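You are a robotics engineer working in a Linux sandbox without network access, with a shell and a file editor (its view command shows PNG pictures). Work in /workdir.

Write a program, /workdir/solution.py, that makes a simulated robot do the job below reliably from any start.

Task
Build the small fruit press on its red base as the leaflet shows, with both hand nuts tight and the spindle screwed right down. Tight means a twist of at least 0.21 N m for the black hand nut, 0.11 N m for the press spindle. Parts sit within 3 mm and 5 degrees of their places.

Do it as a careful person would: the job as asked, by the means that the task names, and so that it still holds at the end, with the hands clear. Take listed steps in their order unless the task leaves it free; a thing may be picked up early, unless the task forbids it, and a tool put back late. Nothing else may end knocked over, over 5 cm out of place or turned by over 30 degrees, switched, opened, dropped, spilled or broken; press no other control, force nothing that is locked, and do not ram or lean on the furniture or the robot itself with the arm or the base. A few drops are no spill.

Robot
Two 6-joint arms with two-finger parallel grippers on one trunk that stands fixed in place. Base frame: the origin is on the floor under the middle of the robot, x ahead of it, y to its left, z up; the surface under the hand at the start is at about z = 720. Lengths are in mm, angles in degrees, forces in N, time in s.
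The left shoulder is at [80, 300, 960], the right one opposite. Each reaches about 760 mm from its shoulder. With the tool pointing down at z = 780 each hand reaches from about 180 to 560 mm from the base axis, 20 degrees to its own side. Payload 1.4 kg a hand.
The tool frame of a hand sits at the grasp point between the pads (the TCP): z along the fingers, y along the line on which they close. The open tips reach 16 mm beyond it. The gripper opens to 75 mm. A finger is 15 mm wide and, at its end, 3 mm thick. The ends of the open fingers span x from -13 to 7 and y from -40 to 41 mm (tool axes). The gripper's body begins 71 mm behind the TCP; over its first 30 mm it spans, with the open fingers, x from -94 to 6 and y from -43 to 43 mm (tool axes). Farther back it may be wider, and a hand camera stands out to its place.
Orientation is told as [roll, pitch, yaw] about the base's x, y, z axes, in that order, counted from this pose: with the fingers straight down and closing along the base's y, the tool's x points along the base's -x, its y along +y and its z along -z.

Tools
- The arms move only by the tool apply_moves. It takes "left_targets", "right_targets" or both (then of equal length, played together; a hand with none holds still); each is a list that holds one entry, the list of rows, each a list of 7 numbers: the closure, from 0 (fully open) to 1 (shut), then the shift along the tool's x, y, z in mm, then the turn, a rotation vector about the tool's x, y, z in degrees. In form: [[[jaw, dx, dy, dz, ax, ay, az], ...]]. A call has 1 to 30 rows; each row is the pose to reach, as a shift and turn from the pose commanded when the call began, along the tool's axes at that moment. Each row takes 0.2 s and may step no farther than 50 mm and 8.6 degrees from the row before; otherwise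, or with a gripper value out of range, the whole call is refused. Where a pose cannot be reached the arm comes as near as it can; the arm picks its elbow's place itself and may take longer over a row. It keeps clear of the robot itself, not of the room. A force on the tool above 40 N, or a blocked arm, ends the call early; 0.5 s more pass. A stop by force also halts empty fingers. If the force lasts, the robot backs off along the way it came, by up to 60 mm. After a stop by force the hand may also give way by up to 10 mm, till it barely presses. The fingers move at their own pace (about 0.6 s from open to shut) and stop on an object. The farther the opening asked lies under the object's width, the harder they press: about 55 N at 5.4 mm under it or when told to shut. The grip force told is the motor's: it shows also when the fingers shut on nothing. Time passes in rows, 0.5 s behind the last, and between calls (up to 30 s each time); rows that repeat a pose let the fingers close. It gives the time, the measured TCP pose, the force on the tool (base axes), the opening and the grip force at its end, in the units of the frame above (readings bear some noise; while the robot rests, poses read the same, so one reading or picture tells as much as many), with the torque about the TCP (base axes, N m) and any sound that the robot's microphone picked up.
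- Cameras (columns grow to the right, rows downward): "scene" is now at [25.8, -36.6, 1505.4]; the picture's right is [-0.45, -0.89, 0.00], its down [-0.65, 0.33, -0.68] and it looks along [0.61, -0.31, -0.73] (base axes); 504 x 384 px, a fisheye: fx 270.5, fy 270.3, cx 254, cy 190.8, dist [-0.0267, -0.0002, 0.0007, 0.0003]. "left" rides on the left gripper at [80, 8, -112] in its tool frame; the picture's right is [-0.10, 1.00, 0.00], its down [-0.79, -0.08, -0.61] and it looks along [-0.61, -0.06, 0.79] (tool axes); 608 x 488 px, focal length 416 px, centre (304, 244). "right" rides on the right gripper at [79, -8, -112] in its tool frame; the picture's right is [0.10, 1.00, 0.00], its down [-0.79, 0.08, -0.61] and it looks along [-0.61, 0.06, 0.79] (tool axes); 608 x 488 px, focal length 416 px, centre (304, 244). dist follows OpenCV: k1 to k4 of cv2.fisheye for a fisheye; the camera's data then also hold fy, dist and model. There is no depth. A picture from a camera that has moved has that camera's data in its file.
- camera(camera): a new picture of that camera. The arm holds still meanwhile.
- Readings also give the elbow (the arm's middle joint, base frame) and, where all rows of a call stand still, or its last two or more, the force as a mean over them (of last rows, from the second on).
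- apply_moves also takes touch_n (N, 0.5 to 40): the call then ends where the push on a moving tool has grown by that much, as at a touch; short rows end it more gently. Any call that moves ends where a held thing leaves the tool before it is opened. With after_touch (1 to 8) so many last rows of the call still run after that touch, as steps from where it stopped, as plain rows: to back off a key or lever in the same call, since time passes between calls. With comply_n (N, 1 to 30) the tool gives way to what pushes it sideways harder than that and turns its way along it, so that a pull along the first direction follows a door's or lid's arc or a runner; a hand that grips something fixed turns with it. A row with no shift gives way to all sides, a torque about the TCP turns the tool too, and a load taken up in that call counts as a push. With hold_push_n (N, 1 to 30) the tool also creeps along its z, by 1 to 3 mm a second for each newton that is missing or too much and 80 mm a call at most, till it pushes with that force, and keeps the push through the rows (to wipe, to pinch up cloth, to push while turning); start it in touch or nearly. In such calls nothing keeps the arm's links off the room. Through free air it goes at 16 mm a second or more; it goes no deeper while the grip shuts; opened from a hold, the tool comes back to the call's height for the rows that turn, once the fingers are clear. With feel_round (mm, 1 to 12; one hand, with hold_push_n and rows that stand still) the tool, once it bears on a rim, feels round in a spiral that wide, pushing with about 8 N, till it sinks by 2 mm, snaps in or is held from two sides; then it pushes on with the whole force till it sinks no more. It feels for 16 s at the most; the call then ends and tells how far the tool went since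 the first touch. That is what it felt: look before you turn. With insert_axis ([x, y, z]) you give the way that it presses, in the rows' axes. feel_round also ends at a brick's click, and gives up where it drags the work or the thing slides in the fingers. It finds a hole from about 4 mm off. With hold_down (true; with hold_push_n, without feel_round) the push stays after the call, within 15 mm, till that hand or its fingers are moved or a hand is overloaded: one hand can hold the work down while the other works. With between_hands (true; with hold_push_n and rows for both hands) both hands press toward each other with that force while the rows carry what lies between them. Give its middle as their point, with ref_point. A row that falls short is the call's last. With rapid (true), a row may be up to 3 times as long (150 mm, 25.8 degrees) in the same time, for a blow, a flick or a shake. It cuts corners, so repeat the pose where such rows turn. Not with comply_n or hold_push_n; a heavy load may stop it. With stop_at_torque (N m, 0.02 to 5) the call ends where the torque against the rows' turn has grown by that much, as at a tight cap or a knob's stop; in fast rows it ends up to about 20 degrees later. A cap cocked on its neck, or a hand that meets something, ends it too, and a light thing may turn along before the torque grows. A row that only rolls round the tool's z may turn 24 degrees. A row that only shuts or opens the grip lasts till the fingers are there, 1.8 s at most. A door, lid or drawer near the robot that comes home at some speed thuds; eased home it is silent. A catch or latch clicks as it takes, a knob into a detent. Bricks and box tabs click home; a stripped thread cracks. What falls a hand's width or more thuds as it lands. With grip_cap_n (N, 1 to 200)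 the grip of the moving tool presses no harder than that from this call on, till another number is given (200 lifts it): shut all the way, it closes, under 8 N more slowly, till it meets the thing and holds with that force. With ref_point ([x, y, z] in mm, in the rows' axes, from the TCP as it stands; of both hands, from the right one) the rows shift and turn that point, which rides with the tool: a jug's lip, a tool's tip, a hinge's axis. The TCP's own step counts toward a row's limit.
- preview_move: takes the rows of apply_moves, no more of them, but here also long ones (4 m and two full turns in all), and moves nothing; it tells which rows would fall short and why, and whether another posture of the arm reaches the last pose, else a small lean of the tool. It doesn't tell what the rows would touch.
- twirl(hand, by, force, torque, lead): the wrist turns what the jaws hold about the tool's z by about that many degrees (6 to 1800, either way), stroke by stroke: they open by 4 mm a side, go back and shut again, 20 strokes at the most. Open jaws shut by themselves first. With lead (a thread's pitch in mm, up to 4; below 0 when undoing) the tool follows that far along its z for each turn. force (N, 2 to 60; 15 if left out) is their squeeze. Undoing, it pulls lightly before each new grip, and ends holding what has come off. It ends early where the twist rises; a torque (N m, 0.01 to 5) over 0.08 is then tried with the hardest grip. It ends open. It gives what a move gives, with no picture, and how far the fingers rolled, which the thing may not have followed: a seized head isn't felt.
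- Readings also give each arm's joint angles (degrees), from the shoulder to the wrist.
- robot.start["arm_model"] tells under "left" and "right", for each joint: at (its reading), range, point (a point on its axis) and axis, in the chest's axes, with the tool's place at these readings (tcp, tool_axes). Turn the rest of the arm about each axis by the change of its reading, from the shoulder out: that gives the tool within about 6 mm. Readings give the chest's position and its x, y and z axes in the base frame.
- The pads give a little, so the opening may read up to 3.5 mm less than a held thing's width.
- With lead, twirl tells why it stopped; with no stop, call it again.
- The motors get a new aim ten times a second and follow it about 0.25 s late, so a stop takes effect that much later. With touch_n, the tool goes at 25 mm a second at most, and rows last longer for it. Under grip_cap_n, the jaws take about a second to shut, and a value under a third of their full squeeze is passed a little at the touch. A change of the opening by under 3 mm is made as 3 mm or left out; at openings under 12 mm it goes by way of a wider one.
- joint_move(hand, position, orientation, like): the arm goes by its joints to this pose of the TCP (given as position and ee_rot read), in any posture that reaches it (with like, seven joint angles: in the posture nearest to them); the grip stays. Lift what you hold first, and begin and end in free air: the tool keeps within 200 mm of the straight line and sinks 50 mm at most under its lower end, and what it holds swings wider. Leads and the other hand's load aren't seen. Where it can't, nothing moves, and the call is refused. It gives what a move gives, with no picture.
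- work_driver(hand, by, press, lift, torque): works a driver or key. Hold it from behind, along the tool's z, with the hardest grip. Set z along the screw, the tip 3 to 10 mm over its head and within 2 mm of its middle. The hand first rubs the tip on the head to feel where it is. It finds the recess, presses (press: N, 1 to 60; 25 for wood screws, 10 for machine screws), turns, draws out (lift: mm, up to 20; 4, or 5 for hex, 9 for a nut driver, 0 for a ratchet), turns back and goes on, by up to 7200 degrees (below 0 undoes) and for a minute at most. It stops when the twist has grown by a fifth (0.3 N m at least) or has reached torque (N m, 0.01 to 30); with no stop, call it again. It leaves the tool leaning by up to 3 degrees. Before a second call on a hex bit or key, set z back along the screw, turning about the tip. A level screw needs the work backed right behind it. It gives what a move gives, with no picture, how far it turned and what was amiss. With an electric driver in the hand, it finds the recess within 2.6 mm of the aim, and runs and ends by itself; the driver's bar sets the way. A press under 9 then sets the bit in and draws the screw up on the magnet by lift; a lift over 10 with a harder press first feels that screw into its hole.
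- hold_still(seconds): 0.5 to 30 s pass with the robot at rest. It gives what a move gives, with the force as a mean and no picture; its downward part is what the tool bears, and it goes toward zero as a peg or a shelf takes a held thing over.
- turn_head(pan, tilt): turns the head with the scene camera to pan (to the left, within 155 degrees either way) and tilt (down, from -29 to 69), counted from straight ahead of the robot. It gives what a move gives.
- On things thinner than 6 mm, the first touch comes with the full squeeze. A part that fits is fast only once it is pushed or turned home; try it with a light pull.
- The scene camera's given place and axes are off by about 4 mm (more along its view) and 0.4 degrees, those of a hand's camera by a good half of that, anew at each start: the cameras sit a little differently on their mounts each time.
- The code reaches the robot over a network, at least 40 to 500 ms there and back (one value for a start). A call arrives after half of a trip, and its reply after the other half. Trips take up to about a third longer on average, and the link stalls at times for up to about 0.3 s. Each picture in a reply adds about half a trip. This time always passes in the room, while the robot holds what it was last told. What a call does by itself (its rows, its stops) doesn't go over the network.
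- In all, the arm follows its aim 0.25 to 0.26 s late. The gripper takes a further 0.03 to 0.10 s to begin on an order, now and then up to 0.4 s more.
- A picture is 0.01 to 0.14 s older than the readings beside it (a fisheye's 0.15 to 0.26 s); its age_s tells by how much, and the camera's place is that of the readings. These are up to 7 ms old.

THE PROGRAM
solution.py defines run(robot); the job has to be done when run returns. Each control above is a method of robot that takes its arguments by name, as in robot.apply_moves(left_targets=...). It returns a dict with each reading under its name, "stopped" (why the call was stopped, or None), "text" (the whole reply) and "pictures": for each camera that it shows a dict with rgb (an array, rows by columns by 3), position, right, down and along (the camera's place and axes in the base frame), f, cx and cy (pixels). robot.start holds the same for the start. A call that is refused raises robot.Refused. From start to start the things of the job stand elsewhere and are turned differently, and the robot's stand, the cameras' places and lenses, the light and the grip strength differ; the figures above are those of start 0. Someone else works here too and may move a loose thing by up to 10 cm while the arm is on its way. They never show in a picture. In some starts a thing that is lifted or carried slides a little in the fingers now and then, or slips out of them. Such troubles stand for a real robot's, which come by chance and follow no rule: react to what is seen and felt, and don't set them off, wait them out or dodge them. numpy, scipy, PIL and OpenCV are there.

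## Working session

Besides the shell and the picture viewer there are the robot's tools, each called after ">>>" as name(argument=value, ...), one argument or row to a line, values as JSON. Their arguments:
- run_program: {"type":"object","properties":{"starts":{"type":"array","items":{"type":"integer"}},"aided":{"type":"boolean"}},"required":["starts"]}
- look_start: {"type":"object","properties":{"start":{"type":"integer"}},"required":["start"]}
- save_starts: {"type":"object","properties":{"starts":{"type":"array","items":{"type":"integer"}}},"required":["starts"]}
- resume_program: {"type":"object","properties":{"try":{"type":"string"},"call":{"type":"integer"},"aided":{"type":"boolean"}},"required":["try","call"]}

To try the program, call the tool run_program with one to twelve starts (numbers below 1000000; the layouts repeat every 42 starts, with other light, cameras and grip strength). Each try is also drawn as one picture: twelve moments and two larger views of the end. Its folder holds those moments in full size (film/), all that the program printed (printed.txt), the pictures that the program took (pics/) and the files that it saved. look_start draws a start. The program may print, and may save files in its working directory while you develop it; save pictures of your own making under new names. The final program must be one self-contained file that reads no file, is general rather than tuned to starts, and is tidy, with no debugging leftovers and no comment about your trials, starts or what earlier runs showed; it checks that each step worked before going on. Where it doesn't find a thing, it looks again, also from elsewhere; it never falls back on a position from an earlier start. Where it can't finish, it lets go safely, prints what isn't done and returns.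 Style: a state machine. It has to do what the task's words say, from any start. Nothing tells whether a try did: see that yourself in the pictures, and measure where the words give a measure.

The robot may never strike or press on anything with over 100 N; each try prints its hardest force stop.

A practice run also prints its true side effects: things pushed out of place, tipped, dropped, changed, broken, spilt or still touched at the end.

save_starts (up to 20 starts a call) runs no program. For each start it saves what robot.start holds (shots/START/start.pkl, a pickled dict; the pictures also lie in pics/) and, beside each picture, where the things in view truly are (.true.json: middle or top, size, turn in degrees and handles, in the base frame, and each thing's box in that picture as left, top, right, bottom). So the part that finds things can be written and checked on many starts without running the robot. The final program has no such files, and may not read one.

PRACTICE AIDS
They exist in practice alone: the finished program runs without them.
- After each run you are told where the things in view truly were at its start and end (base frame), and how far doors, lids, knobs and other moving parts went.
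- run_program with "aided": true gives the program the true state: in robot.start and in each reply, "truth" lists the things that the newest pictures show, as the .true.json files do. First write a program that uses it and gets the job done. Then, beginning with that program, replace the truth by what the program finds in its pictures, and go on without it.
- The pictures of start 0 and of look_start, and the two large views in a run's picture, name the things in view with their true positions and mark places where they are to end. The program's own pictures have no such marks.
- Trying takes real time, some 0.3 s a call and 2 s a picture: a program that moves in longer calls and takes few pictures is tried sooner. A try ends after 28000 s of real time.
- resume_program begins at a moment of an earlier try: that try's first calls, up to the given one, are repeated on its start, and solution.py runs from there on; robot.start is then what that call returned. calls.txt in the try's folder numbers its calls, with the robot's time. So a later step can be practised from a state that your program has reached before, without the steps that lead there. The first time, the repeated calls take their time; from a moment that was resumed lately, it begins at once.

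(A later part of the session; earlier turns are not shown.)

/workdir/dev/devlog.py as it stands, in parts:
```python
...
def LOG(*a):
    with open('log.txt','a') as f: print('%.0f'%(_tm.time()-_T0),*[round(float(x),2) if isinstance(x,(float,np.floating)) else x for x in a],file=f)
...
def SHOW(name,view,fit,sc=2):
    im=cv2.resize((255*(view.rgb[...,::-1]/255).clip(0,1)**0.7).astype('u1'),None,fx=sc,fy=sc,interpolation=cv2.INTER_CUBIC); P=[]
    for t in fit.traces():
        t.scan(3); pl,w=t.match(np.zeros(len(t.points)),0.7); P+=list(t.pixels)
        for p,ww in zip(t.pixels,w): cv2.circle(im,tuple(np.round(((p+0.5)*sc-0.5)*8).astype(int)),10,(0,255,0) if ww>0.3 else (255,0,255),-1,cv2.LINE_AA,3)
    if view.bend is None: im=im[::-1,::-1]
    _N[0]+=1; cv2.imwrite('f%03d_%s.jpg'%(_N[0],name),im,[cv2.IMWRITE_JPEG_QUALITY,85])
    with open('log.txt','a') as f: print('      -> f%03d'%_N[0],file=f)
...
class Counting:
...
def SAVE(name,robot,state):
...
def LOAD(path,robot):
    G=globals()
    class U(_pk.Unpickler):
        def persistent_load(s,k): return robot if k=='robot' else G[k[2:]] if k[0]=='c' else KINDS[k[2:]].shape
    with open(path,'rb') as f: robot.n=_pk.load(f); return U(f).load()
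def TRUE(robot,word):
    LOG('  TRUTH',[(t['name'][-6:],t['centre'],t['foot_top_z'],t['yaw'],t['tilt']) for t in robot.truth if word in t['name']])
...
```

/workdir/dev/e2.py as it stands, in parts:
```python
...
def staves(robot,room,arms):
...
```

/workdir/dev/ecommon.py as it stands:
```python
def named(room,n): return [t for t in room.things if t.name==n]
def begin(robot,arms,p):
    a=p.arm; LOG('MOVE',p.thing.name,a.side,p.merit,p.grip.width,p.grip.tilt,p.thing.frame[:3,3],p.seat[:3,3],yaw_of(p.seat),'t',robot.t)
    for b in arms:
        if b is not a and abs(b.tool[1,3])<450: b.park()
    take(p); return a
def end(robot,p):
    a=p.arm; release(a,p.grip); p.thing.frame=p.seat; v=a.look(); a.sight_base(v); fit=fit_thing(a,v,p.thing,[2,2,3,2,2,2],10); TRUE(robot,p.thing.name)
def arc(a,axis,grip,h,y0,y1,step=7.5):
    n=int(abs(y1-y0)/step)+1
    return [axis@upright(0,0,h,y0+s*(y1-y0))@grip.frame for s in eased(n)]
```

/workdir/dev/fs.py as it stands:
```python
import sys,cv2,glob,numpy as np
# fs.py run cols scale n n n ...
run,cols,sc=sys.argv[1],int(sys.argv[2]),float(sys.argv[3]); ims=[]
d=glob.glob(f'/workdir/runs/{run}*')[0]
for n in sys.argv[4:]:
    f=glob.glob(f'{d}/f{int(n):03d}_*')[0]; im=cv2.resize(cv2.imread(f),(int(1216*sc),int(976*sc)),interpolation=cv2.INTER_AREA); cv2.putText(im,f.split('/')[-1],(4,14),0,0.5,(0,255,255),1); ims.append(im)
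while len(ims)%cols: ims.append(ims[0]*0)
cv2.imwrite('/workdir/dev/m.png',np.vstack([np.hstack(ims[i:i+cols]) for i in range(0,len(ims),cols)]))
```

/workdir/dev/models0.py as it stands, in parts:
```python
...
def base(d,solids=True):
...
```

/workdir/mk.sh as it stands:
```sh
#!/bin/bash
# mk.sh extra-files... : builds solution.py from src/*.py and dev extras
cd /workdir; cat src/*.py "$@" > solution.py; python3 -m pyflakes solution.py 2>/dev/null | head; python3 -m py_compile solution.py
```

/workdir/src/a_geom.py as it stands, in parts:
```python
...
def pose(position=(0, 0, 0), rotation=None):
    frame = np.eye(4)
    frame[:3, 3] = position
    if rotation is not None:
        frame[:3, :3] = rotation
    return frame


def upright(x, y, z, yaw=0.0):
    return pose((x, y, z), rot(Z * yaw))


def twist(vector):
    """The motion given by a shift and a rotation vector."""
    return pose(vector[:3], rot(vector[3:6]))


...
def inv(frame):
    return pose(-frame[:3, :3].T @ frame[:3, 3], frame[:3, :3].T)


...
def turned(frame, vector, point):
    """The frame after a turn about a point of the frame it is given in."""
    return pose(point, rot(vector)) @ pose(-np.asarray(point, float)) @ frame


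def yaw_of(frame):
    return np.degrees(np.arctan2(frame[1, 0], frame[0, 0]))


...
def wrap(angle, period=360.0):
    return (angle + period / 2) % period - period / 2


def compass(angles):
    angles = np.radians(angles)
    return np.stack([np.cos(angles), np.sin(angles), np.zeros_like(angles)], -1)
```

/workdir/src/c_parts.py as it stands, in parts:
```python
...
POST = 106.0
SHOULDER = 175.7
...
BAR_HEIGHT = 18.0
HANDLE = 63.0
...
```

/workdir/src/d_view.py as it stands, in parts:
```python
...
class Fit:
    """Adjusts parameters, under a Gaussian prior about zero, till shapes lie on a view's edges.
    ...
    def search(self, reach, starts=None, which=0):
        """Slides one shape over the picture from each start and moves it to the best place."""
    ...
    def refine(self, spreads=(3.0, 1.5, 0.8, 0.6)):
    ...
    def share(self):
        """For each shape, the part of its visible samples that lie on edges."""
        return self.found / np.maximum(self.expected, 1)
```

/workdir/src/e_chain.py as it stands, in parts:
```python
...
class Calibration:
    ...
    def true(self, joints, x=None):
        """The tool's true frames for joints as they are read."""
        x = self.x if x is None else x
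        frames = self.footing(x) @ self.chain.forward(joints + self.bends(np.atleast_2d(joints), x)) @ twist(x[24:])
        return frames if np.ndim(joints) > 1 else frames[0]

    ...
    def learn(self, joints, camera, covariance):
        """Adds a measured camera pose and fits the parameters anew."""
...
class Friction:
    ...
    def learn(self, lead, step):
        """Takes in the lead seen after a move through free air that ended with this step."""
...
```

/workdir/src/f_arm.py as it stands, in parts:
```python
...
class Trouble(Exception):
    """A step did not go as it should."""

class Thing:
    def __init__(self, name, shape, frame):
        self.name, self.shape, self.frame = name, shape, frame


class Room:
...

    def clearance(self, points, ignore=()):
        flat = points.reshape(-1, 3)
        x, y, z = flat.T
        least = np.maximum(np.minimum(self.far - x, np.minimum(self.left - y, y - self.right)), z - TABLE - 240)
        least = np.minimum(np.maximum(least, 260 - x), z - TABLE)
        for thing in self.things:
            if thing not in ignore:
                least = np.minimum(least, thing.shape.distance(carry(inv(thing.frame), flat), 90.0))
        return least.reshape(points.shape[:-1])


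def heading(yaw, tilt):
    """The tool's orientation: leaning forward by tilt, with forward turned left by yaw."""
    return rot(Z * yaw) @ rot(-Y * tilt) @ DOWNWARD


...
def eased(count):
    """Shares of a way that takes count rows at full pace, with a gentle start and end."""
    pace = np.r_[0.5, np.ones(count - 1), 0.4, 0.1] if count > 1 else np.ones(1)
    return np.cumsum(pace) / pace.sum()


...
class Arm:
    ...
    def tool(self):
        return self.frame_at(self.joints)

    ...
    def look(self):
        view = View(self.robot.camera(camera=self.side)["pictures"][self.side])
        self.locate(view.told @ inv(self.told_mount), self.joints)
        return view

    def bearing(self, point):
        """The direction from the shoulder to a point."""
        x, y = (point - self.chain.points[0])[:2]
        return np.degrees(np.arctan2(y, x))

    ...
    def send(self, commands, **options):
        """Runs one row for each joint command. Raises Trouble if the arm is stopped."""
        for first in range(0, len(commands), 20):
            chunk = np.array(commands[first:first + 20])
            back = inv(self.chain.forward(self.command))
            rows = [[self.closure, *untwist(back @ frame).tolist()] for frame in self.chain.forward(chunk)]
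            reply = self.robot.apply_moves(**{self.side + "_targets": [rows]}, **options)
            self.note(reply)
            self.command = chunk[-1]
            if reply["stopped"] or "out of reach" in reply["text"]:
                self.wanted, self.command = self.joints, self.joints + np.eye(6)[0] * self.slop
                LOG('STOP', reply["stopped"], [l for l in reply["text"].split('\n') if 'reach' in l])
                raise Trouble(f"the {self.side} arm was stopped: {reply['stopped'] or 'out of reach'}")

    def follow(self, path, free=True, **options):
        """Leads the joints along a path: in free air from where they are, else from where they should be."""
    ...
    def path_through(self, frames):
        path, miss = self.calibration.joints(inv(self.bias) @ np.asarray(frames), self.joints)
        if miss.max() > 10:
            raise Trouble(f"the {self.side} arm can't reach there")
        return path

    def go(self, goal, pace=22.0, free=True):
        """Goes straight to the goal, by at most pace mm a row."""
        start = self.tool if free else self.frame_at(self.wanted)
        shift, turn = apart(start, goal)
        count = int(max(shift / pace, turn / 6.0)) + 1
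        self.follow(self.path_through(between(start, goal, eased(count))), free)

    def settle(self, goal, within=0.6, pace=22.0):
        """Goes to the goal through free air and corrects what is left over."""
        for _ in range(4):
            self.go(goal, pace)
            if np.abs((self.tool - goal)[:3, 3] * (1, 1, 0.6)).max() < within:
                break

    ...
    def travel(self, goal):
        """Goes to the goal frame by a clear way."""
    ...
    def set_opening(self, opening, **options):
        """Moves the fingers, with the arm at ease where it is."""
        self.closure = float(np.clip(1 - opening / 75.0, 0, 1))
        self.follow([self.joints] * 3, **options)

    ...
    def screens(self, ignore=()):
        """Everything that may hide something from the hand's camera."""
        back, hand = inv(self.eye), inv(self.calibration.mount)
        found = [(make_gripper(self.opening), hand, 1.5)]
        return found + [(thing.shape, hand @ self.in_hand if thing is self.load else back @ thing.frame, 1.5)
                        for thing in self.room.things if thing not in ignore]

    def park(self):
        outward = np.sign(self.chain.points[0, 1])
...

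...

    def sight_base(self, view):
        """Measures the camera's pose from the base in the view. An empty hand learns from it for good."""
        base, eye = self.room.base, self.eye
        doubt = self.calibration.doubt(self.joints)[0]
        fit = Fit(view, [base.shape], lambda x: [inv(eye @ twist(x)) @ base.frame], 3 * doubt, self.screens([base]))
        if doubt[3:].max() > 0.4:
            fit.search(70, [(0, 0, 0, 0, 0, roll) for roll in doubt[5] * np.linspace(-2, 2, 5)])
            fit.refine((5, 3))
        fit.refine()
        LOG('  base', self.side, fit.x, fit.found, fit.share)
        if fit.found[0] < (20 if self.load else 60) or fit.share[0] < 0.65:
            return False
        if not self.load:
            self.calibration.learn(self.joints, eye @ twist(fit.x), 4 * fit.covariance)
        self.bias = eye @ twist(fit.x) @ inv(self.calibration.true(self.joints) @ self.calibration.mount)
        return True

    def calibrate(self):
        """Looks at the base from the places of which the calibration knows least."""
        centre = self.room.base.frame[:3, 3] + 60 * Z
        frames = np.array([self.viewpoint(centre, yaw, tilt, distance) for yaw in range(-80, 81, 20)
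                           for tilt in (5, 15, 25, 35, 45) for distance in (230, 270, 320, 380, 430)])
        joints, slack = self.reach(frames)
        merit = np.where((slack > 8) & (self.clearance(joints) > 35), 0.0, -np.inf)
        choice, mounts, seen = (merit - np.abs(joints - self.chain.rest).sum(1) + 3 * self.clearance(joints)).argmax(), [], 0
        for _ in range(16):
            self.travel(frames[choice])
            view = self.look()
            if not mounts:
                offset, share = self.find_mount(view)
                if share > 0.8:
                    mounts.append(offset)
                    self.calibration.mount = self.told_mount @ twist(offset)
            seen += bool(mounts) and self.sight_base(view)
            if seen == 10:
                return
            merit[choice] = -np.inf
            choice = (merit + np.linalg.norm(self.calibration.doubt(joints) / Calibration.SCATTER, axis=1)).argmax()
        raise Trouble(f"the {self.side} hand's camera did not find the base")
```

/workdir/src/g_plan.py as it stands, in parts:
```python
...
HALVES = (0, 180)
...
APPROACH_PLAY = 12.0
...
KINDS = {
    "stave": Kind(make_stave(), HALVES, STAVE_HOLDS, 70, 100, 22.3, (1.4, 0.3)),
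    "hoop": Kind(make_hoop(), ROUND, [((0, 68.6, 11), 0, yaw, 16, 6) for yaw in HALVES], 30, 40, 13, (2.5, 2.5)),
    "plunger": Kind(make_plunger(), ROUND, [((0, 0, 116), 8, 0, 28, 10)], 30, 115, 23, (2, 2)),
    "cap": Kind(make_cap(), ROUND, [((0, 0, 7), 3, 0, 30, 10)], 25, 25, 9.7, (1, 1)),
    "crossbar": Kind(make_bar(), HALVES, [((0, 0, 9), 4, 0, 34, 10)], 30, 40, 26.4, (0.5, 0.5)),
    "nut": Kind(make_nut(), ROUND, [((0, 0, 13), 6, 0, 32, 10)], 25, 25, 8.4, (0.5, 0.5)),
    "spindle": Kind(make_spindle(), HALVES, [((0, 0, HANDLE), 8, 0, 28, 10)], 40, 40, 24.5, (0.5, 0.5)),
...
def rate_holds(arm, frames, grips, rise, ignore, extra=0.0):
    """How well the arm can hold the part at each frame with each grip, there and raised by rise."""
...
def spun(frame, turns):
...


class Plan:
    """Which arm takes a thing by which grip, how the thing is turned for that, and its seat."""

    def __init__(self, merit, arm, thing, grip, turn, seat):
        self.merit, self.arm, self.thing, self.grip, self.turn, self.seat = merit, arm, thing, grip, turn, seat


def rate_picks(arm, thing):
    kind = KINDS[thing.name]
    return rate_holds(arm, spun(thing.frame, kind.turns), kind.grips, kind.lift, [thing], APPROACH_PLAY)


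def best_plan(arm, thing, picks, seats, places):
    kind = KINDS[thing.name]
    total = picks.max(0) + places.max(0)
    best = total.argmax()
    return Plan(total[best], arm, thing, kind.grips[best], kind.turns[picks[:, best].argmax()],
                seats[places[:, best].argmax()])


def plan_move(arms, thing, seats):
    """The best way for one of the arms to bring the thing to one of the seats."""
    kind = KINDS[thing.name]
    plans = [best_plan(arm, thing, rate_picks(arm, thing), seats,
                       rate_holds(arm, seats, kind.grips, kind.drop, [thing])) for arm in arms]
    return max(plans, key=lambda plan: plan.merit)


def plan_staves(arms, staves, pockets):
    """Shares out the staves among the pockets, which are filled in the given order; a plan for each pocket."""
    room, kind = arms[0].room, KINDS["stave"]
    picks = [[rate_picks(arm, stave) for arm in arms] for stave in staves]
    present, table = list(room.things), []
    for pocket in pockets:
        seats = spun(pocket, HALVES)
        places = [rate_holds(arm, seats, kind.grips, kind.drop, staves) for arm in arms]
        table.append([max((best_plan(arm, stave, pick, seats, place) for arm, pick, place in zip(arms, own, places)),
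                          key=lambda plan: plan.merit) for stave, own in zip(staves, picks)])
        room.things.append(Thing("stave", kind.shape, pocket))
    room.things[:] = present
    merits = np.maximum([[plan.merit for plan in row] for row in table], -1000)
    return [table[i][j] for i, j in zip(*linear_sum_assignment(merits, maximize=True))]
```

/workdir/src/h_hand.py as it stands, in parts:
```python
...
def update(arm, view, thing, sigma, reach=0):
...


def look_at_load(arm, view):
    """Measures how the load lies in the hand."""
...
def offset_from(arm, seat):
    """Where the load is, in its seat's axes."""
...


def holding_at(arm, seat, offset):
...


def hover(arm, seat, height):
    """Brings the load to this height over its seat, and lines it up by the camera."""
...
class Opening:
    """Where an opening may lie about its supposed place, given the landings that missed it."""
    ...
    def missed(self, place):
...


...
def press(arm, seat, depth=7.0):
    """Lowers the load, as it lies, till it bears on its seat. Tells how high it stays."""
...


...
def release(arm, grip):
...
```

```bash
cd /workdir
python3 - <<'E'
p='src/f_arm.py'; s=open(p).read()
s=s.replace('''class Thing:
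    def __init__(self, name, shape, frame):
        self.name, self.shape, self.frame = name, shape, frame
''','''class Stopped(Trouble):
    """A move ended early."""


class Thing:
    def __init__(self, name, shape, frame):
        self.name, self.shape, self.frame = name, shape, frame
        self.built = False
''')
s=s.replace('''raise Trouble(f"the {self.side} arm was stopped''','''raise Stopped(f"the {self.side} arm was stopped''')
a=s.index('    def sight_base(self, view):'); b=s.index('    def calibrate(self):')
s=s[:a]+'''    def sight_base(self, view):
        """Measures the camera's pose from the base in the view, and from the crossbar once that is on.

        An empty hand that sees enough of it learns from that for good.
        """
        marks = [self.room.base] + [thing for thing in self.room.named("crossbar") if thing.built]
        eye, doubt = self.eye, self.calibration.doubt(self.joints)[0]
        fit = Fit(view, [mark.shape for mark in marks], lambda x: [inv(eye @ twist(x)) @ mark.frame for mark in marks],
                  3 * doubt, self.screens(marks))
        if doubt[3:].max() > 0.4:
            fit.search(70, [(0, 0, 0, 0, 0, roll) for roll in doubt[5] * np.linspace(-2, 2, 5)])
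            fit.refine((5, 3))
        fit.refine()
        LOG('  base', self.side, fit.x, fit.found, fit.share)
        if fit.found.sum() < max(20, 0.65 * fit.expected.sum()):
            return False
        if not self.load and fit.found[0] >= 60:
            self.calibration.learn(self.joints, eye @ twist(fit.x), 4 * fit.covariance)
        self.bias = eye @ twist(fit.x) @ inv(self.calibration.true(self.joints) @ self.calibration.mount)
        return True

'''+s[b:]
s=s.replace('''    def clearance(self, points, ignore=()):
        flat''','''    def named(self, name):
        return [thing for thing in self.things if thing.name == name]

    def clearance(self, points, ignore=()):
        flat''')
s=s.replace('''            seen += bool(mounts) and self.sight_base(view)
            if seen == 10:''','''            if mounts:
                self.sight_base(view)
            if len(self.calibration.sightings) == 10:''')
s=s.replace("choice, mounts, seen = (merit - np.abs(joints - self.chain.rest).sum(1) + 3 * self.clearance(joints)).argmax(), [], 0","choice, mounts = (merit - np.abs(joints - self.chain.rest).sum(1) + 3 * self.clearance(joints)).argmax(), []")
open(p,'w').write(s)

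p='src/g_plan.py'; s=open(p).read()
a=s.index('class Plan:'); b=s.index('def plan_staves(')
s=s[:a]+'''class Plan:
    """Which arm takes a thing by which grip, how the thing is turned for that, its seat, and how far
    the arm can turn it clockwise there."""

    def __init__(self, merit, arm, thing, grip, turn, seat, sweep):
        self.merit, self.arm, self.thing, self.grip = merit, arm, thing, grip
        self.turn, self.seat, self.sweep = turn, seat, sweep


def rate_picks(arm, thing):
    kind = KINDS[thing.name]
    return rate_holds(arm, spun(thing.frame, kind.turns), kind.grips, kind.lift, [thing], APPROACH_PLAY)


def rate_places(arm, thing, seats, ignore=()):
    kind = KINDS[thing.name]
    merits = rate_holds(arm, seats, kind.grips, kind.drop, [thing, *ignore])
    return seats, merits, np.zeros(merits.shape)


def rate_turns(arm, thing, seat):
    """Rates the thing's turns on a thread by how far the arm can go on turning it from each."""
    kind, point = KINDS[thing.name], seat[:3, 3]
    seats = spun(upright(*point, arm.bearing(point)), range(80, -81, -10))
    possible = rate_holds(arm, seats, kind.grips, kind.drop, [thing]) > -9
    sweeps = 10.0 * np.array([np.cumprod(possible[first:], 0).sum(0) - 1 for first in range(len(seats))])
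    return seats, np.where(sweeps >= 60, 0.1 * sweeps - [grip.cost for grip in kind.grips], -np.inf), sweeps


def best_plan(arm, thing, picks, seats, places, sweeps):
    kind = KINDS[thing.name]
    total = picks.max(0) + places.max(0)
    grip = total.argmax()
    seat = places[:, grip].argmax()
    return Plan(total[grip], arm, thing, kind.grips[grip], kind.turns[picks[:, grip].argmax()], seats[seat],
                sweeps[seat, grip])


def best_of(plans):
    return max(plans, key=lambda plan: plan.merit)


def plan_move(arms, thing, rate):
    """The best way for one of the arms to bring the thing to one of the places that rate(arm) tells."""
    return best_of(best_plan(arm, thing, rate_picks(arm, thing), *rate(arm)) for arm in arms)


def plan_relay(arms, thing, rate, spots):
    """The best way to bring the thing to one of the spots, from which an arm can take it further."""
    plans = []
    for spot in spots:
        plan = plan_move(arms, thing, lambda arm: rate_places(arm, thing, spun(spot, KINDS[thing.name].turns)))
        here, thing.frame = thing.frame, plan.seat
        plan.merit = min(plan.merit, plan_move(arms, thing, rate).merit)
        thing.frame = here
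        plans.append(plan)
    return best_of(plans)


'''+s[b:]
s=s.replace('''        seats = spun(pocket, HALVES)
        places = [rate_holds(arm, seats, kind.grips, kind.drop, staves) for arm in arms]
        table.append([max((best_plan(arm, stave, pick, seats, place) for arm, pick, place in zip(arms, own, places)),
                          key=lambda plan: plan.merit) for stave, own in zip(staves, picks)])''','''        places = [rate_places(arm, staves[0], spun(pocket, HALVES), staves) for arm in arms]
        table.append([best_of(best_plan(arm, stave, pick, *place) for arm, pick, place in zip(arms, own, places))
                      for stave, own in zip(staves, picks)])''')
s=s.replace('''25, 25, 8.4, (0.5, 0.5)),''','''25, 25, 9.2, (1, 1)),''')
open(p,'w').write(s)
E
cat > src/i_screw.py <<'E'
# ---------------------------------------------------------------- screwing

NUT_PITCH = 1.5
NUT_TWIST = 0.42


def swing(arm, seat, held, height, start, end, free, **options):
    """Swings the hand about the seat's axis, where a part at this height lies in it as held tells."""
    shares = eased(int(abs(end - start) / 7.7) + 1)
    frames = [seat @ upright(0, 0, height, start + share * (end - start)) @ inv(held) for share in shares]
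    arm.follow(arm.path_through(frames), free, **options)


def start_thread(arm, seat, sweep):
    """Sets the load on its thread, turns it under a light push, and tries with a light pull if it has taken."""
    kind = KINDS[arm.load.name]
    opening = Opening(kind.play)
    for _ in range(8):
        aim = opening.aim()
        axis = seat @ pose((*aim, 0))
        arm.settle(holding_at(arm, axis, (kind.rim + 6) * Z), 0.5, 7)
        arm.go(holding_at(arm, axis, (kind.rim - 12) * Z), 3, free=False)
        landing = offset_from(arm, seat)
        LOG('  landed', aim, landing, arm.force)
        swing(arm, axis, arm.in_hand, kind.rim - 12, 0, -sweep, False)
        low = offset_from(arm, seat)
        arm.go(holding_at(arm, axis @ upright(0, 0, 0, -sweep), (kind.rim + 12) * Z), 4, free=False)
        LOG('  turned', low, 'pulled', offset_from(arm, seat), arm.force)
        if offset_from(arm, seat)[2] < low[2] + 6:
            arm.go(holding_at(arm, axis @ upright(0, 0, 0, -sweep), low[2] * Z), 4, free=False)
            return
        opening.missed(landing)
        swing(arm, axis, arm.in_hand, kind.rim + 12, -sweep, 0, True)
        look_at_load(arm, arm.look())
    raise Trouble(f"the {arm.load.name} does not take its thread")


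def gauge(arm, thing, seat, yaws=(0,)):
    """Looks how high the thing stands on its thread, and how it is turned."""
    view = arm.look()
    arm.sight_base(view)
    placed = inv(arm.eye) @ upright(*seat[:2, 3], thing.frame[2, 3], yaw_of(thing.frame))
    fit = Fit(view, [thing.shape], lambda x: [placed @ upright(*x)], [1, 1, 3, 90], arm.screens([thing]))
    if len(yaws) > 1:
        fit.search(14, [(0, 0, 0, yaw) for yaw in yaws])
    fit.refine((4, 2.5, 1.5, 0.8, 0.6))
    LOG('  gauge', thing.name, fit.x, fit.found, fit.share, 'h', (arm.eye @ fit.scene(fit.x)[0])[2, 3] - seat[2, 3])
    SHOW(thing.name, view, fit)
    if fit.found[0] < 15 or fit.share[0] < 0.55:
        raise Trouble(f"the {thing.name} is not on its thread")
    thing.frame = arm.eye @ fit.scene(fit.x)[0]
    return thing.frame[2, 3] - seat[2, 3]


def tighten(arm, seat, held, height):
    """Turns on in small steps for as long as the nut resists. Tells if it is tight."""
    arm.set_opening(0, grip_cap_n=200)
    start = offset = yaw_of(inv(seat) @ arm.tool @ held)
    twists = [0.0]
    while offset > start - 24 and (len(twists) < 3 or twists[-1] > 0.2):
        swing(arm, seat, held, height, offset, offset - 3, False)
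        offset -= 3
        twists.append(arm.moment[2])
        LOG('  twist', start - offset, start - yaw_of(inv(seat) @ arm.tool @ held), arm.moment)
        if min(twists[-2:]) > NUT_TWIST:
            return True
    return False


def run_nut_down(plan):
    """Turns a nut that has taken its thread stroke by stroke, till it is tight."""
    arm, nut, seat, grip = plan.arm, plan.thing, plan.seat, plan.grip
    held, height = inv(grip.frame), nut.frame[2, 3] - seat[2, 3]
    for stroke in range(40):
        arm.set_opening(grip.width + grip.spare)
        swing(arm, seat, held, height, yaw_of(inv(seat) @ arm.tool @ held), 0, True)
        if stroke % 4 == 0:
            nut.frame = seat @ pose(height * Z)
            height = gauge(arm, nut, seat)
        arm.set_opening(0, grip_cap_n=22)
        try:
            swing(arm, seat, held, height, 0, -plan.sweep, False, stop_at_torque=0.25)
            resists = height < -0.5
        except Stopped:
            resists = True
        turn = -yaw_of(inv(seat) @ arm.tool @ held)
        height = max(height - NUT_PITCH * turn / 360, -1)
        LOG('  stroke', stroke, turn, height, arm.moment, arm.opening)
        if resists and height < 2 and tighten(arm, seat, held, height):
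            nut.frame = seat
            arm.set_opening(grip.width + grip.spare)
            return
    raise Trouble("the nut does not get tight")


E
cat > dev/e9.py <<'E'
def run(robot):
    robot=Counting(robot)
    room,arms,h=LOAD('/workdir/runs/024_start0/seated.pkl',robot); W=room.base.frame; a,b=arms
    for t in room.things: t.built=t.name=='crossbar'
    nut=[t for t in named(room,'nut') if t.frame[2,3]>900][0]; kind=KINDS['nut']
    seat=W@pose((0,POST,SHOULDER+BAR_HEIGHT))
    P=seat[:3,3]; grip=[g for g in kind.grips if g.tilt==25][0]
    p=Plan(0,a,nut,grip,0,upright(*P,a.bearing(P)+60),120); run_nut_down(p); a.go(a.tool@pose((0,0,-45)),10)
    nut=[t for t in named(room,'nut') if t.frame[2,3]<900][0]; seat=W@pose((0,-POST,SHOULDER+BAR_HEIGHT))
    rate=lambda arm: rate_turns(arm,nut,seat)
    p=plan_move(arms,nut,rate); LOG('direct',p.merit)
    if p.merit<-10:
        p=plan_relay(arms,nut,rate,[upright(316,-37+d,720) for d in (-60,0,60)])
        a=begin(robot,arms,p); hover(a,p.seat,12); press(a,p.seat); release(a,p.grip); update(a,a.look(),nut,[2,2,1,.5,.5,.01])
        p=plan_move(arms,nut,rate)
    a=begin(robot,arms,p); LOG('sweep',p.sweep); hover(a,p.seat,18); start_thread(a,p.seat,p.sweep)
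    nut.frame=a.tool@a.in_hand; a.load=None; run_nut_down(p); a.go(a.tool@pose((0,0,-45)),10); TRUE(robot,'nut')
    SAVE('nuts',robot,(room,arms))
    sp=named(room,'spindle')[0]; seat=W@pose((0,0,170)); rate=lambda arm: rate_turns(arm,sp,seat)
    p=plan_move(arms,sp,rate); a=begin(robot,arms,p); LOG('sweep',p.sweep); hover(a,p.seat,32); start_thread(a,p.seat,p.sweep)
    release(a,p.grip); gauge(a,sp,p.seat); TRUE(robot,'spindle'); a.park()
    SAVE('spindle',robot,(room,arms))
E
./mk.sh dev/devlog.py dev/ecommon.py dev/e9.py
```

```text
(no output)
```

>>> resume_program(
  try="024_start0",
  call=536,
  aided=true,
)

```text
start 0: the program ran to its end; ended at 1577 s after 226 calls; force stops 0; side effects: none; picture: runs/026_start0/film.png
truly, at the start (base frame, mm): brass thrust cap middle [391.0, 213.0, 733.0], turned -81.0 degrees; oak stave middle [388.0, 108.0, 778.0], turned 3.0 degrees; oak stave middle [431.0, 110.0, 778.0], turned 3.0 degrees; iron hoop middle [404.0, -368.0, 730.0], turned -100.0 degrees; oak stave middle [474.0, 112.0, 778.0], turned 3.0 degrees; oak stave middle [517.0, 114.0, 778.0], turned 3.0 degrees; wooden plunger middle [575.0, -355.0, 789.0], turned -92.0 degrees; oak stave middle [383.0, -233.0, 778.0], turned 1.0 degrees; oak stave middle [426.0, -232.0, 778.0], turned 1.0 degrees; oak stave middle [560.0, 116.0, 778.0], turned 3.0 degrees; oak stave middle [469.0, -231.0, 778.0], turned 1.0 degrees; oak stave middle [512.0, -230.0, 778.0], turned 1.0 degrees; oak stave middle [340.0, -234.0, 778.0], turned 1.0 degrees; red crossbar middle [316.0, -37.0, 729.0], turned -95.0 degrees; black hand nut middle [452.0, 211.0, 736.0], turned -81.0 degrees; black hand nut middle [505.0, 244.0, 736.0],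 turned -81.0 degrees
truly, at the end (base frame, mm): oak stave middle [423.0, -20.0, 796.0], turned -36.0 degrees; iron hoop middle [477.0, -57.0, 838.0], turned -10.0 degrees; oak stave middle [423.0, -96.0, 796.0], turned 36.0 degrees; wooden plunger middle [476.0, -57.0, 815.0], turned -48.0 degrees; oak stave middle [527.0, -95.0, 796.0], turned -36.0 degrees; oak stave middle [411.0, -58.0, 796.0], turned 1.0 degrees; oak stave middle [526.0, -21.0, 796.0], turned 36.0 degrees; oak stave middle [495.0, -119.0, 796.0], turned -72.0 degrees; red crossbar middle [476.0, -59.0, 904.0], turned -90.0 degrees; black hand nut middle [475.0, 47.0, 923.0], turned -51.0 degrees; black hand nut middle [475.0, -163.0, 923.0], turned -105.0 degrees; press spindle middle [476.0, -59.0, 938.0], turned -160.0 degrees; stem thermometer middle [398.0, -614.0, 762.0], turned -90.0 degrees; yellow heater middle [388.0, -532.0, 742.0], turned -90.0 degrees; incubator parts board middle [388.0, -602.0, 743.0], turned -90.0 degrees; blue filler stopper middle [356.0, -682.0, 736.0], turned -90.0 degrees
```

```bash
cd /workdir; cut -c1-190 runs/026_start0/log.txt | grep -v -- '->' | grep -v "fit nut"
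```

```text
7   base left [ 0.4   0.02 -1.43  0.   -0.1  -0.09] [17 48] [0.77 0.98]
7   gauge nut [ 0.06  0.33 -0.08 -7.99] [51] [0.68] h 0.81
16   stroke 0 119.68 0.31 [0.08 0.07 0.02] 30.2
30   TEXT 545 stopped in row 9 (left hand): the torque grew by the amount asked; the commanded pose is now the measured one
30 STOP stopped in row 9 (left hand): the torque grew by the amount asked; the commanded pose is now the measured one []
30   stroke 1 49.09 0.11 [ 0.04 -0.04 -0.06] 29.1
34   twist 3.0 1.2 [0.01 0.03 0.27]
36   twist 6.0 3.51 [-0.06  0.1   0.37]
38   twist 9.0 6.01 [0.04 0.04 0.44]
40   twist 12.0 8.47 [ 0.23 -0.03  0.54]
44 direct 9.93
44 MOVE nut left 9.93 32 50 [505. 244. 726.] [ 474.  -165.   913.7] -18.35 t 1115.4
46   route 5 0.39 [23.91 16.68]
54   grasp err [ 0.74 -0.21 -0.52  0.34 -0.09  0.08]
56   opening 29.3
61   lifted [494.27 246.26 857.47] 29.3 [-0.3 -0.3 -0.4]
61 sweep 60.0
62   route 3 2.73 [35.6  27.51]
70   load nut [-0.16  0.02  0.87 -0.03 -0.23  0.02] [42] [0.88] sd [0.48 0.25 0.76 0.29 0.38 0.24] op 29.3
71   base left [ 0.72 -0.28  0.98  0.09  0.01  0.14] [ 3 31] [0.3  0.79]
71   hover 44.0 [ 6.08  0.98 40.42  0.04  0.36  0.46]
82   load nut [-0.17  0.04  0.89 -0.03 -0.23  0.02] [42] [0.88] sd [0.48 0.25 0.76 0.29 0.38 0.24] op 29.3
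82   base left [-0.46 -0.58  0.43 -0.03  0.01  0.06] [ 3 45] [0.3  0.88]
82   hover 24 [ 2.35 -2.31 28.92 -0.57 -0.81  0.11]
94   landed [0. 0.] [-0.19  0.75  8.14  0.25 -0.4  -0.41] [ 3.3 -5.8  5.8]
104   turned [  0.14   2.09   7.06  -0.36  -0.92 -59.8 ] pulled [ -0.02   2.99   8.59   0.13   0.8  -60.59] [-2.2  1.3 -4.3]
112   base left [ 0.32  1.42 -1.5   0.14 -0.04  0.13] [ 2 52] [0.33 0.88]
113   gauge nut [-0.49  0.73  0.39  8.09] [63] [0.91] h 8.82
119   stroke 0 60.12 8.57 [-0.06 -0.06  0.05] 30.8
130   stroke 1 59.82 8.32 [-0.1  -0.22  0.07] 30.8
142   stroke 2 59.8 8.07 [-0.07 -0.06  0.08] 29.3
152   stroke 3 59.74 7.82 [-0.04 -0.05  0.07] 30.8
158   base left [ 0.06  1.02 -1.2   0.21  0.05 -0.18] [ 6 58] [0.55 0.89]
158   gauge nut [-0.37 -0.22  0.37  1.62] [56] [0.82] h 8.19
167   stroke 4 59.77 7.94 [-0.19 -0.17  0.12] 31.0
180   stroke 5 60.34 7.69 [-0.13 -0.18  0.12] 29.3
191   stroke 6 60.24 7.44 [-0.13 -0.1   0.05] 30.8
201   stroke 7 60.16 7.19 [-0.17 -0.13  0.06] 31.0
205   base left [ 0.09  0.81 -0.49  0.11  0.07 -0.24] [ 4 52] [0.57 0.81]
205   gauge nut [-0.41 -0.15  0.42  3.42] [53] [0.74] h 7.61
214   stroke 8 60.18 7.36 [-0.14 -0.26  0.01] 29.3
226   stroke 9 60.3 7.11 [-0.07 -0.18  0.03] 31.0
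237   stroke 10 60.55 6.85 [-0.17 -0.1   0.05] 30.8
252   stroke 11 60.03 6.6 [-0.02  0.08  0.13] 29.3
257   base left [ 0.12  0.14 -0.18  0.13 -0.    0.04] [ 2 56] [0.22 0.88]
257   gauge nut [-0.21  0.04 -0.13 -9.71] [56] [0.81] h 6.47
266   stroke 12 60.55 6.22 [-0.09 -0.18  0.08] 31.0
277   stroke 13 60.44 5.97 [-0.15 -0.21  0.06] 31.0
290   stroke 14 60.25 5.71 [-0.05 -0.11  0.07] 29.3
303   stroke 15 60.24 5.46 [-0.15 -0.06  0.05] 30.8
307   base left [-0.16  0.13 -0.08  0.02  0.01 -0.07] [ 5 54] [0.56 0.87]
307   gauge nut [ -0.8    0.46   0.13 -16.33] [53] [0.78] h 5.59
316   stroke 16 60.05 5.34 [-0.14 -0.15  0.09] 30.8
329   stroke 17 59.9 5.09 [-0.09 -0.05  0.06] 29.3
342   stroke 18 60.3 4.84 [-0.08 -0.22  0.06] 30.8
354   stroke 19 60.25 4.59 [-0.11 -0.3   0.09] 30.8
359   base left [-0.52  0.02  0.43 -0.01 -0.02 -0.01] [ 6 54] [0.67 0.87]
359   gauge nut [-0.66 -0.14 -0.06  4.2 ] [54] [0.78] h 4.54
368   stroke 20 60.17 4.28 [-0.15 -0.05  0.09] 29.3
380   stroke 21 59.87 4.04 [ 0.   -0.05  0.03] 30.8
391   stroke 22 60.09 3.78 [ 0.01 -0.11  0.12] 30.8
405   stroke 23 60.0 3.53 [-0.12 -0.1   0.05] 29.3
410   base left [-0.08  0.08 -0.26  0.01  0.01  0.06] [ 5 47] [0.56 0.85]
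410   gauge nut [-0.84  0.22 -0.08 -0.37] [58] [0.85] h 3.45
420   stroke 24 60.19 3.2 [0.04 0.01 0.06] 30.8
430   stroke 25 59.91 2.95 [-0.07 -0.15  0.06] 30.8
443   stroke 26 60.16 2.7 [-0.04 -0.11 -0.02] 29.3
453   stroke 27 59.72 2.45 [ 0.11 -0.11  0.02] 30.8
458   base left [ 0.32 -0.27  0.24 -0.02  0.06  0.01] [ 6 48] [0.6  0.91]
458   gauge nut [-1.05  0.6   0.03  7.29] [62] [0.91] h 2.48
466   stroke 28 60.17 2.23 [-0.05 -0.12  0.01] 31.0
480   stroke 29 59.98 1.98 [-0.02 -0.04  0.08] 29.3
491   stroke 30 60.4 1.73 [-0.1  -0.01 -0.01] 30.8
503   stroke 31 60.05 1.48 [ 0.01 -0.03  0.  ] 31.0
508   base left [-0.23  0.13  0.1  -0.02  0.01  0.05] [ 6 48] [0.6  0.91]
508   gauge nut [-0.03 -0.22 -0.16 10.75] [49] [0.69] h 1.32
520   stroke 32 60.62 1.07 [-0.12 -0.21  0.06] 29.3
532   stroke 33 60.37 0.82 [-0.1 -0.1  0. ] 30.8
544   stroke 34 59.57 0.57 [-0.04 -0.14  0.17] 30.6
556   TEXT 729 stopped in row 3 (left hand): the torque grew by the amount asked; the commanded pose is now the measured one
556 STOP stopped in row 3 (left hand): the torque grew by the amount asked; the commanded pose is now the measured one []
556   stroke 35 8.15 0.53 [ 0.05  0.03 -0.09] 29.3
562   twist 3.0 2.12 [0.28 0.06 0.26]
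564   twist 6.0 4.02 [-0.25 -0.3   0.45]
567   twist 9.0 6.89 [ 0.   -0.09  0.39]
569   twist 12.0 9.57 [ 0.01 -0.42  0.61]
572   twist 15.0 12.37 [-0.05 -0.04  0.49]
576   TRUTH [('nd nut', [475.0, 47.0, 923.0], [913.0, 933.0], -51.0, 0), ('nd nut', [475.0, -163.0, 923.0], [913.0, 933.0], -106.0, 0)]
576 CHECKPOINT nuts call 737 t 1529.8
576 MOVE spindle left 7.54 28 35 [577. 247. 726.] [474. -59. 890.] -10.96 t 1529.8
578   route 4 2.58 [21.38 45.  ]
582   fit spindle [-1.9  -0.83  0.39  0.   -0.38  0.49] [69] [0.86]
585   fit spindle [-0.43  0.   -0.    0.12  0.01  0.  ] [57] [0.74]
590   grasp err [ 1.54 -0.05  0.03 -0.01 -0.06  0.12]
591   opening 27.2
595   lifted [565.43 245.43 851.23] 27.2 [-0.1 -0.2 -1.9]
595 sweep 60.0
595   route 2 4.77 [30.19 13.09]
602   load spindle [ 0.34 -0.3  -0.25  0.13 -1.81 -0.06] [51] [0.8] sd [0.55 0.13 0.78 0.17 0.53 0.22] op 27.2
602   base left [-0.83  0.12 -0.64  0.21 -0.12  0.1 ] [ 7 72] [1.   0.91]
602   hover 38.0 [-0.92 -3.56 32.83  0.19 -1.15 -0.08]
613   landed [0. 0.] [-0.27  0.09 14.54 -0.2  -0.19 -0.09] [ 7.2 -6.6  3.3]
624   turned [ -1.49   0.45  12.99  -0.18   0.2  -60.16] pulled [ -2.89   2.94  14.79   0.22   2.16 -60.68] [-3.   0.7 -7.4]
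635   base left [-0.04 -0.72  0.15  0.09  0.08 -0.  ] [ 0 41] [0.   0.95]
635   gauge spindle [-0.54  0.28 -2.05  1.31] [63] [0.74] h 12.06
635   TRUTH [('pindle', [476.0, -59.0, 938.0], [901.0, 975.0], -160.0, 0)]
635   route 1 21.26 [40.01 45.  ]
640 CHECKPOINT spindle call 762 t 1576.6
```

```bash
cd /workdir; cat > dev/e10.py <<'E'
def run(robot):
    robot=Counting(robot)
    room,arms=LOAD('/workdir/runs/026_start0/spindle.pkl',robot); W=room.base.frame; a=arms[1]
    sp=named(room,'spindle')[0]; seat=W@pose((0,0,170)); P=seat[:3,3]; br=a.bearing(P); R=heading(br,30); h=sp.frame[2,3]-P[2]
    def tip(ang,h,r=29): return pose(P+2*compass(br)+r*compass(float(ang))+(h+HANDLE-4)*Z-R@(-1,0,13),R)
    a.set_opening(0); ang=yaw_of(sp.frame)+90
    a.travel(tip(ang,h+40)); h=gauge(a,sp,seat,range(-20,21,10)); ang=yaw_of(sp.frame)+70
    a.settle(tip(ang,h+30),1); a.settle(tip(ang,h),1.5,8); LOG('  at',(a.tool-tip(ang,h))[:3,3],a.clearance(a.joints))
    for k in range(14):
        slow=h<4.5; step=15 if slow else 22.5
        try:
            a.follow(a.path_through([tip(ang-t,h-t/360*2.5) for t in np.arange(step,180.1,step)]),False,**({'touch_n':10} if slow else {}))
        except Stopped:
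            d=a.tool[:3,3]+R@(-1,0,13)-P-2*compass(br); ang=np.degrees(np.arctan2(d[1],d[0])); LOG('  stopped',wrap(ang-br),a.force,a.moment); break
        ang-=180; LOG('  crank',k,wrap(ang-br),(a.tool-tip(ang,h-1.25))[:3,3],a.force,a.moment)
        sp.frame=upright(*P[:2],P[2]+h-1,ang-25); h=gauge(a,sp,seat,range(-30,31,10)); LOG('  bar',wrap(yaw_of(sp.frame)-ang,180))
    h=gauge(a,sp,seat,range(0,180,10)); LOG('  bar',wrap(yaw_of(sp.frame)-ang,180)); TRUE(robot,'spindle')
    for k in range(1,14):
        a.follow(a.path_through([tip(ang-5*k,h)]*2),False)
        d=a.tool[:3,3]+R@(-1,0,13)-P; LOG('  push',5*k,wrap(ang-np.degrees(np.arctan2(*(d-2*compass(br))[1::-1]))),np.hypot(*d[:2]),d[2]-h-HANDLE,a.force,a.moment,'twist',np.cross(a.tool[:3,3]-P,a.force)[2]/1000+a.moment[2])
        if np.linalg.norm(a.force)>28: break
    h=gauge(a,sp,seat,range(0,180,10)); LOG('  bar',wrap(yaw_of(sp.frame)-ang,180)); TRUE(robot,'spindle')
    a.go(tip(ang+15,h),4,False); a.go(tip(ang+15,h+45)); a.park(); robot.camera(camera='scene')
E
./mk.sh dev/devlog.py dev/ecommon.py dev/e10.py
```

```text
(no output)
```

>>> resume_program(
  try="026_start0",
  call=762,
  aided=true,
)

```text
start 0: the program crashed; ended at 1612 s after 21 calls; force stops 0; side effects: berry spindle is still touched; picture: runs/027_start0/film.png
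truly, at the start (base frame, mm): brass thrust cap middle [391.0, 213.0, 733.0], turned -81.0 degrees; oak stave middle [388.0, 108.0, 778.0], turned 3.0 degrees; oak stave middle [431.0, 110.0, 778.0], turned 3.0 degrees; iron hoop middle [404.0, -368.0, 730.0], turned -100.0 degrees; oak stave middle [474.0, 112.0, 778.0], turned 3.0 degrees; oak stave middle [517.0, 114.0, 778.0], turned 3.0 degrees; wooden plunger middle [575.0, -355.0, 789.0], turned -92.0 degrees; oak stave middle [383.0, -233.0, 778.0], turned 1.0 degrees; oak stave middle [426.0, -232.0, 778.0], turned 1.0 degrees; oak stave middle [560.0, 116.0, 778.0], turned 3.0 degrees; oak stave middle [469.0, -231.0, 778.0], turned 1.0 degrees; oak stave middle [512.0, -230.0, 778.0], turned 1.0 degrees; oak stave middle [340.0, -234.0, 778.0], turned 1.0 degrees; red crossbar middle [316.0, -37.0, 729.0], turned -95.0 degrees; black hand nut middle [452.0, 211.0, 736.0], turned -81.0 degrees; black hand nut middle [505.0, 244.0, 736.0], turned -81.0 degrees
truly, at the end (base frame, mm): brass thrust cap middle [476.0, -57.0, 883.0], turned -108.0 degrees; oak stave middle [423.0, -20.0, 796.0], turned -36.0 degrees; oak stave middle [495.0, 3.0, 796.0], turned 72.0 degrees; iron hoop middle [477.0, -57.0, 838.0], turned -10.0 degrees; oak stave middle [423.0, -96.0, 796.0], turned 36.0 degrees; wooden plunger middle [476.0, -57.0, 815.0], turned -48.0 degrees; oak stave middle [539.0, -58.0, 796.0], turned 0.0 degrees; oak stave middle [527.0, -95.0, 796.0], turned -36.0 degrees; oak stave middle [411.0, -58.0, 796.0], turned 1.0 degrees; oak stave middle [526.0, -21.0, 796.0], turned 36.0 degrees; oak stave middle [495.0, -119.0, 796.0], turned -72.0 degrees; red crossbar middle [476.0, -59.0, 904.0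], turned -90.0 degrees; black hand nut middle [475.0, 47.0, 923.0], turned -51.0 degrees; black hand nut middle [475.0, -163.0, 923.0], turned -105.0 degrees; press spindle middle [476.0, -59.0, 931.0], turned -96.0 degrees; stave rack middle [473.0, 112.0, 733.0], turned -87.0 degrees
Traceback (most recent call last):
  File "solution.py", line 1538, in run
    sp.frame=upright(*P[:2],P[2]+h-1,ang-25); h=gauge(a,sp,seat,range(-30,31,10)); LOG('  bar',wrap(yaw_of(sp.frame)-ang,180))
                                                ~~~~~^^^^^^^^^^^^^^^^^^^^^^^^^^^^
  File "solution.py", line 1414, in gauge
    raise Trouble(f"the {thing.name} is not on its thread")
<run_path>.Trouble: the spindle is not on its thread
```

```bash
cd /workdir; cut -c1-190 runs/027_start0/log.txt | grep -v -- '->' | grep -v "base right"
```

```text
625   route 1 6.56 [45.   21.18]
630   gauge spindle [ 0.71 -0.86  0.85  0.01] [67] [0.93] h 12.91
633   at [-0.23 -0.3   1.42] [1.22]
636   crank 0 150.16 [ 4.61 -6.42  1.87] [-4.9 -5.5 -2.8] [-0.04 -0.05  0.03]
637   gauge spindle [-0.77  0.4  -0.65  4.16] [44] [0.85] h 11.26
637   bar -20.84
642   crank 1 -29.84 [-1.72  7.33  2.47] [5.7 4.1 2.3] [-0.03  0.06 -0.06]
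643   gauge spindle [ 2.74 -2.66  1.16 15.89] [74] [0.82] h 11.42
643   bar -9.11
648   crank 2 150.16 [ 4.56 -6.44  3.03] [-1.8 -2.7  0.5] [-0.03 -0.03  0.02]
649   gauge spindle [-0.75  0.54 -0.74  3.2 ] [48] [0.84] h 9.68
649   bar -21.8
654   crank 3 -29.84 [-1.55  7.57  2.31] [7.3 6.1 1.7] [-0.1   0.08 -0.08]
655   gauge spindle [ 3.73 -3.26  0.86 19.47] [70] [0.8] h 9.54
655   bar -5.53
660   crank 4 150.16 [ 4.3  -6.4   2.62] [-1.7 -1.9 -0.2] [-0.09 -0.11 -0.03]
661   gauge spindle [-0.71  0.55 -0.59  2.17] [50] [0.91] h 7.96
661   bar -22.83
666   crank 5 -29.84 [-1.82  7.33  2.07] [-0.6  2.8 -0.2] [-0.02 -0.02 -0.05]
668   gauge spindle [ 3.5  -3.14  0.91 19.11] [65] [0.74] h 7.87
668   bar -5.89
672   crank 6 150.16 [ 5.45 -9.74  4.48] [-2.2 -4.1 -0.7] [-0.04 -0.09 -0.01]
675   gauge spindle [-0.75  0.58 -0.54 12.24] [40] [0.8] h 6.33
675   bar -12.76
680   crank 7 -29.84 [-0.92  7.28  1.97] [6.8 5.8 3.8] [-0.03  0.09 -0.06]
681   gauge spindle [ 2.45 -2.42 -0.13 18.99] [43] [0.51] h 5.2
```

```bash
cd /workdir; python3 dev/fs.py 027 3 0.4 1 2 3 7 8 9
```

```text
(no output)
```

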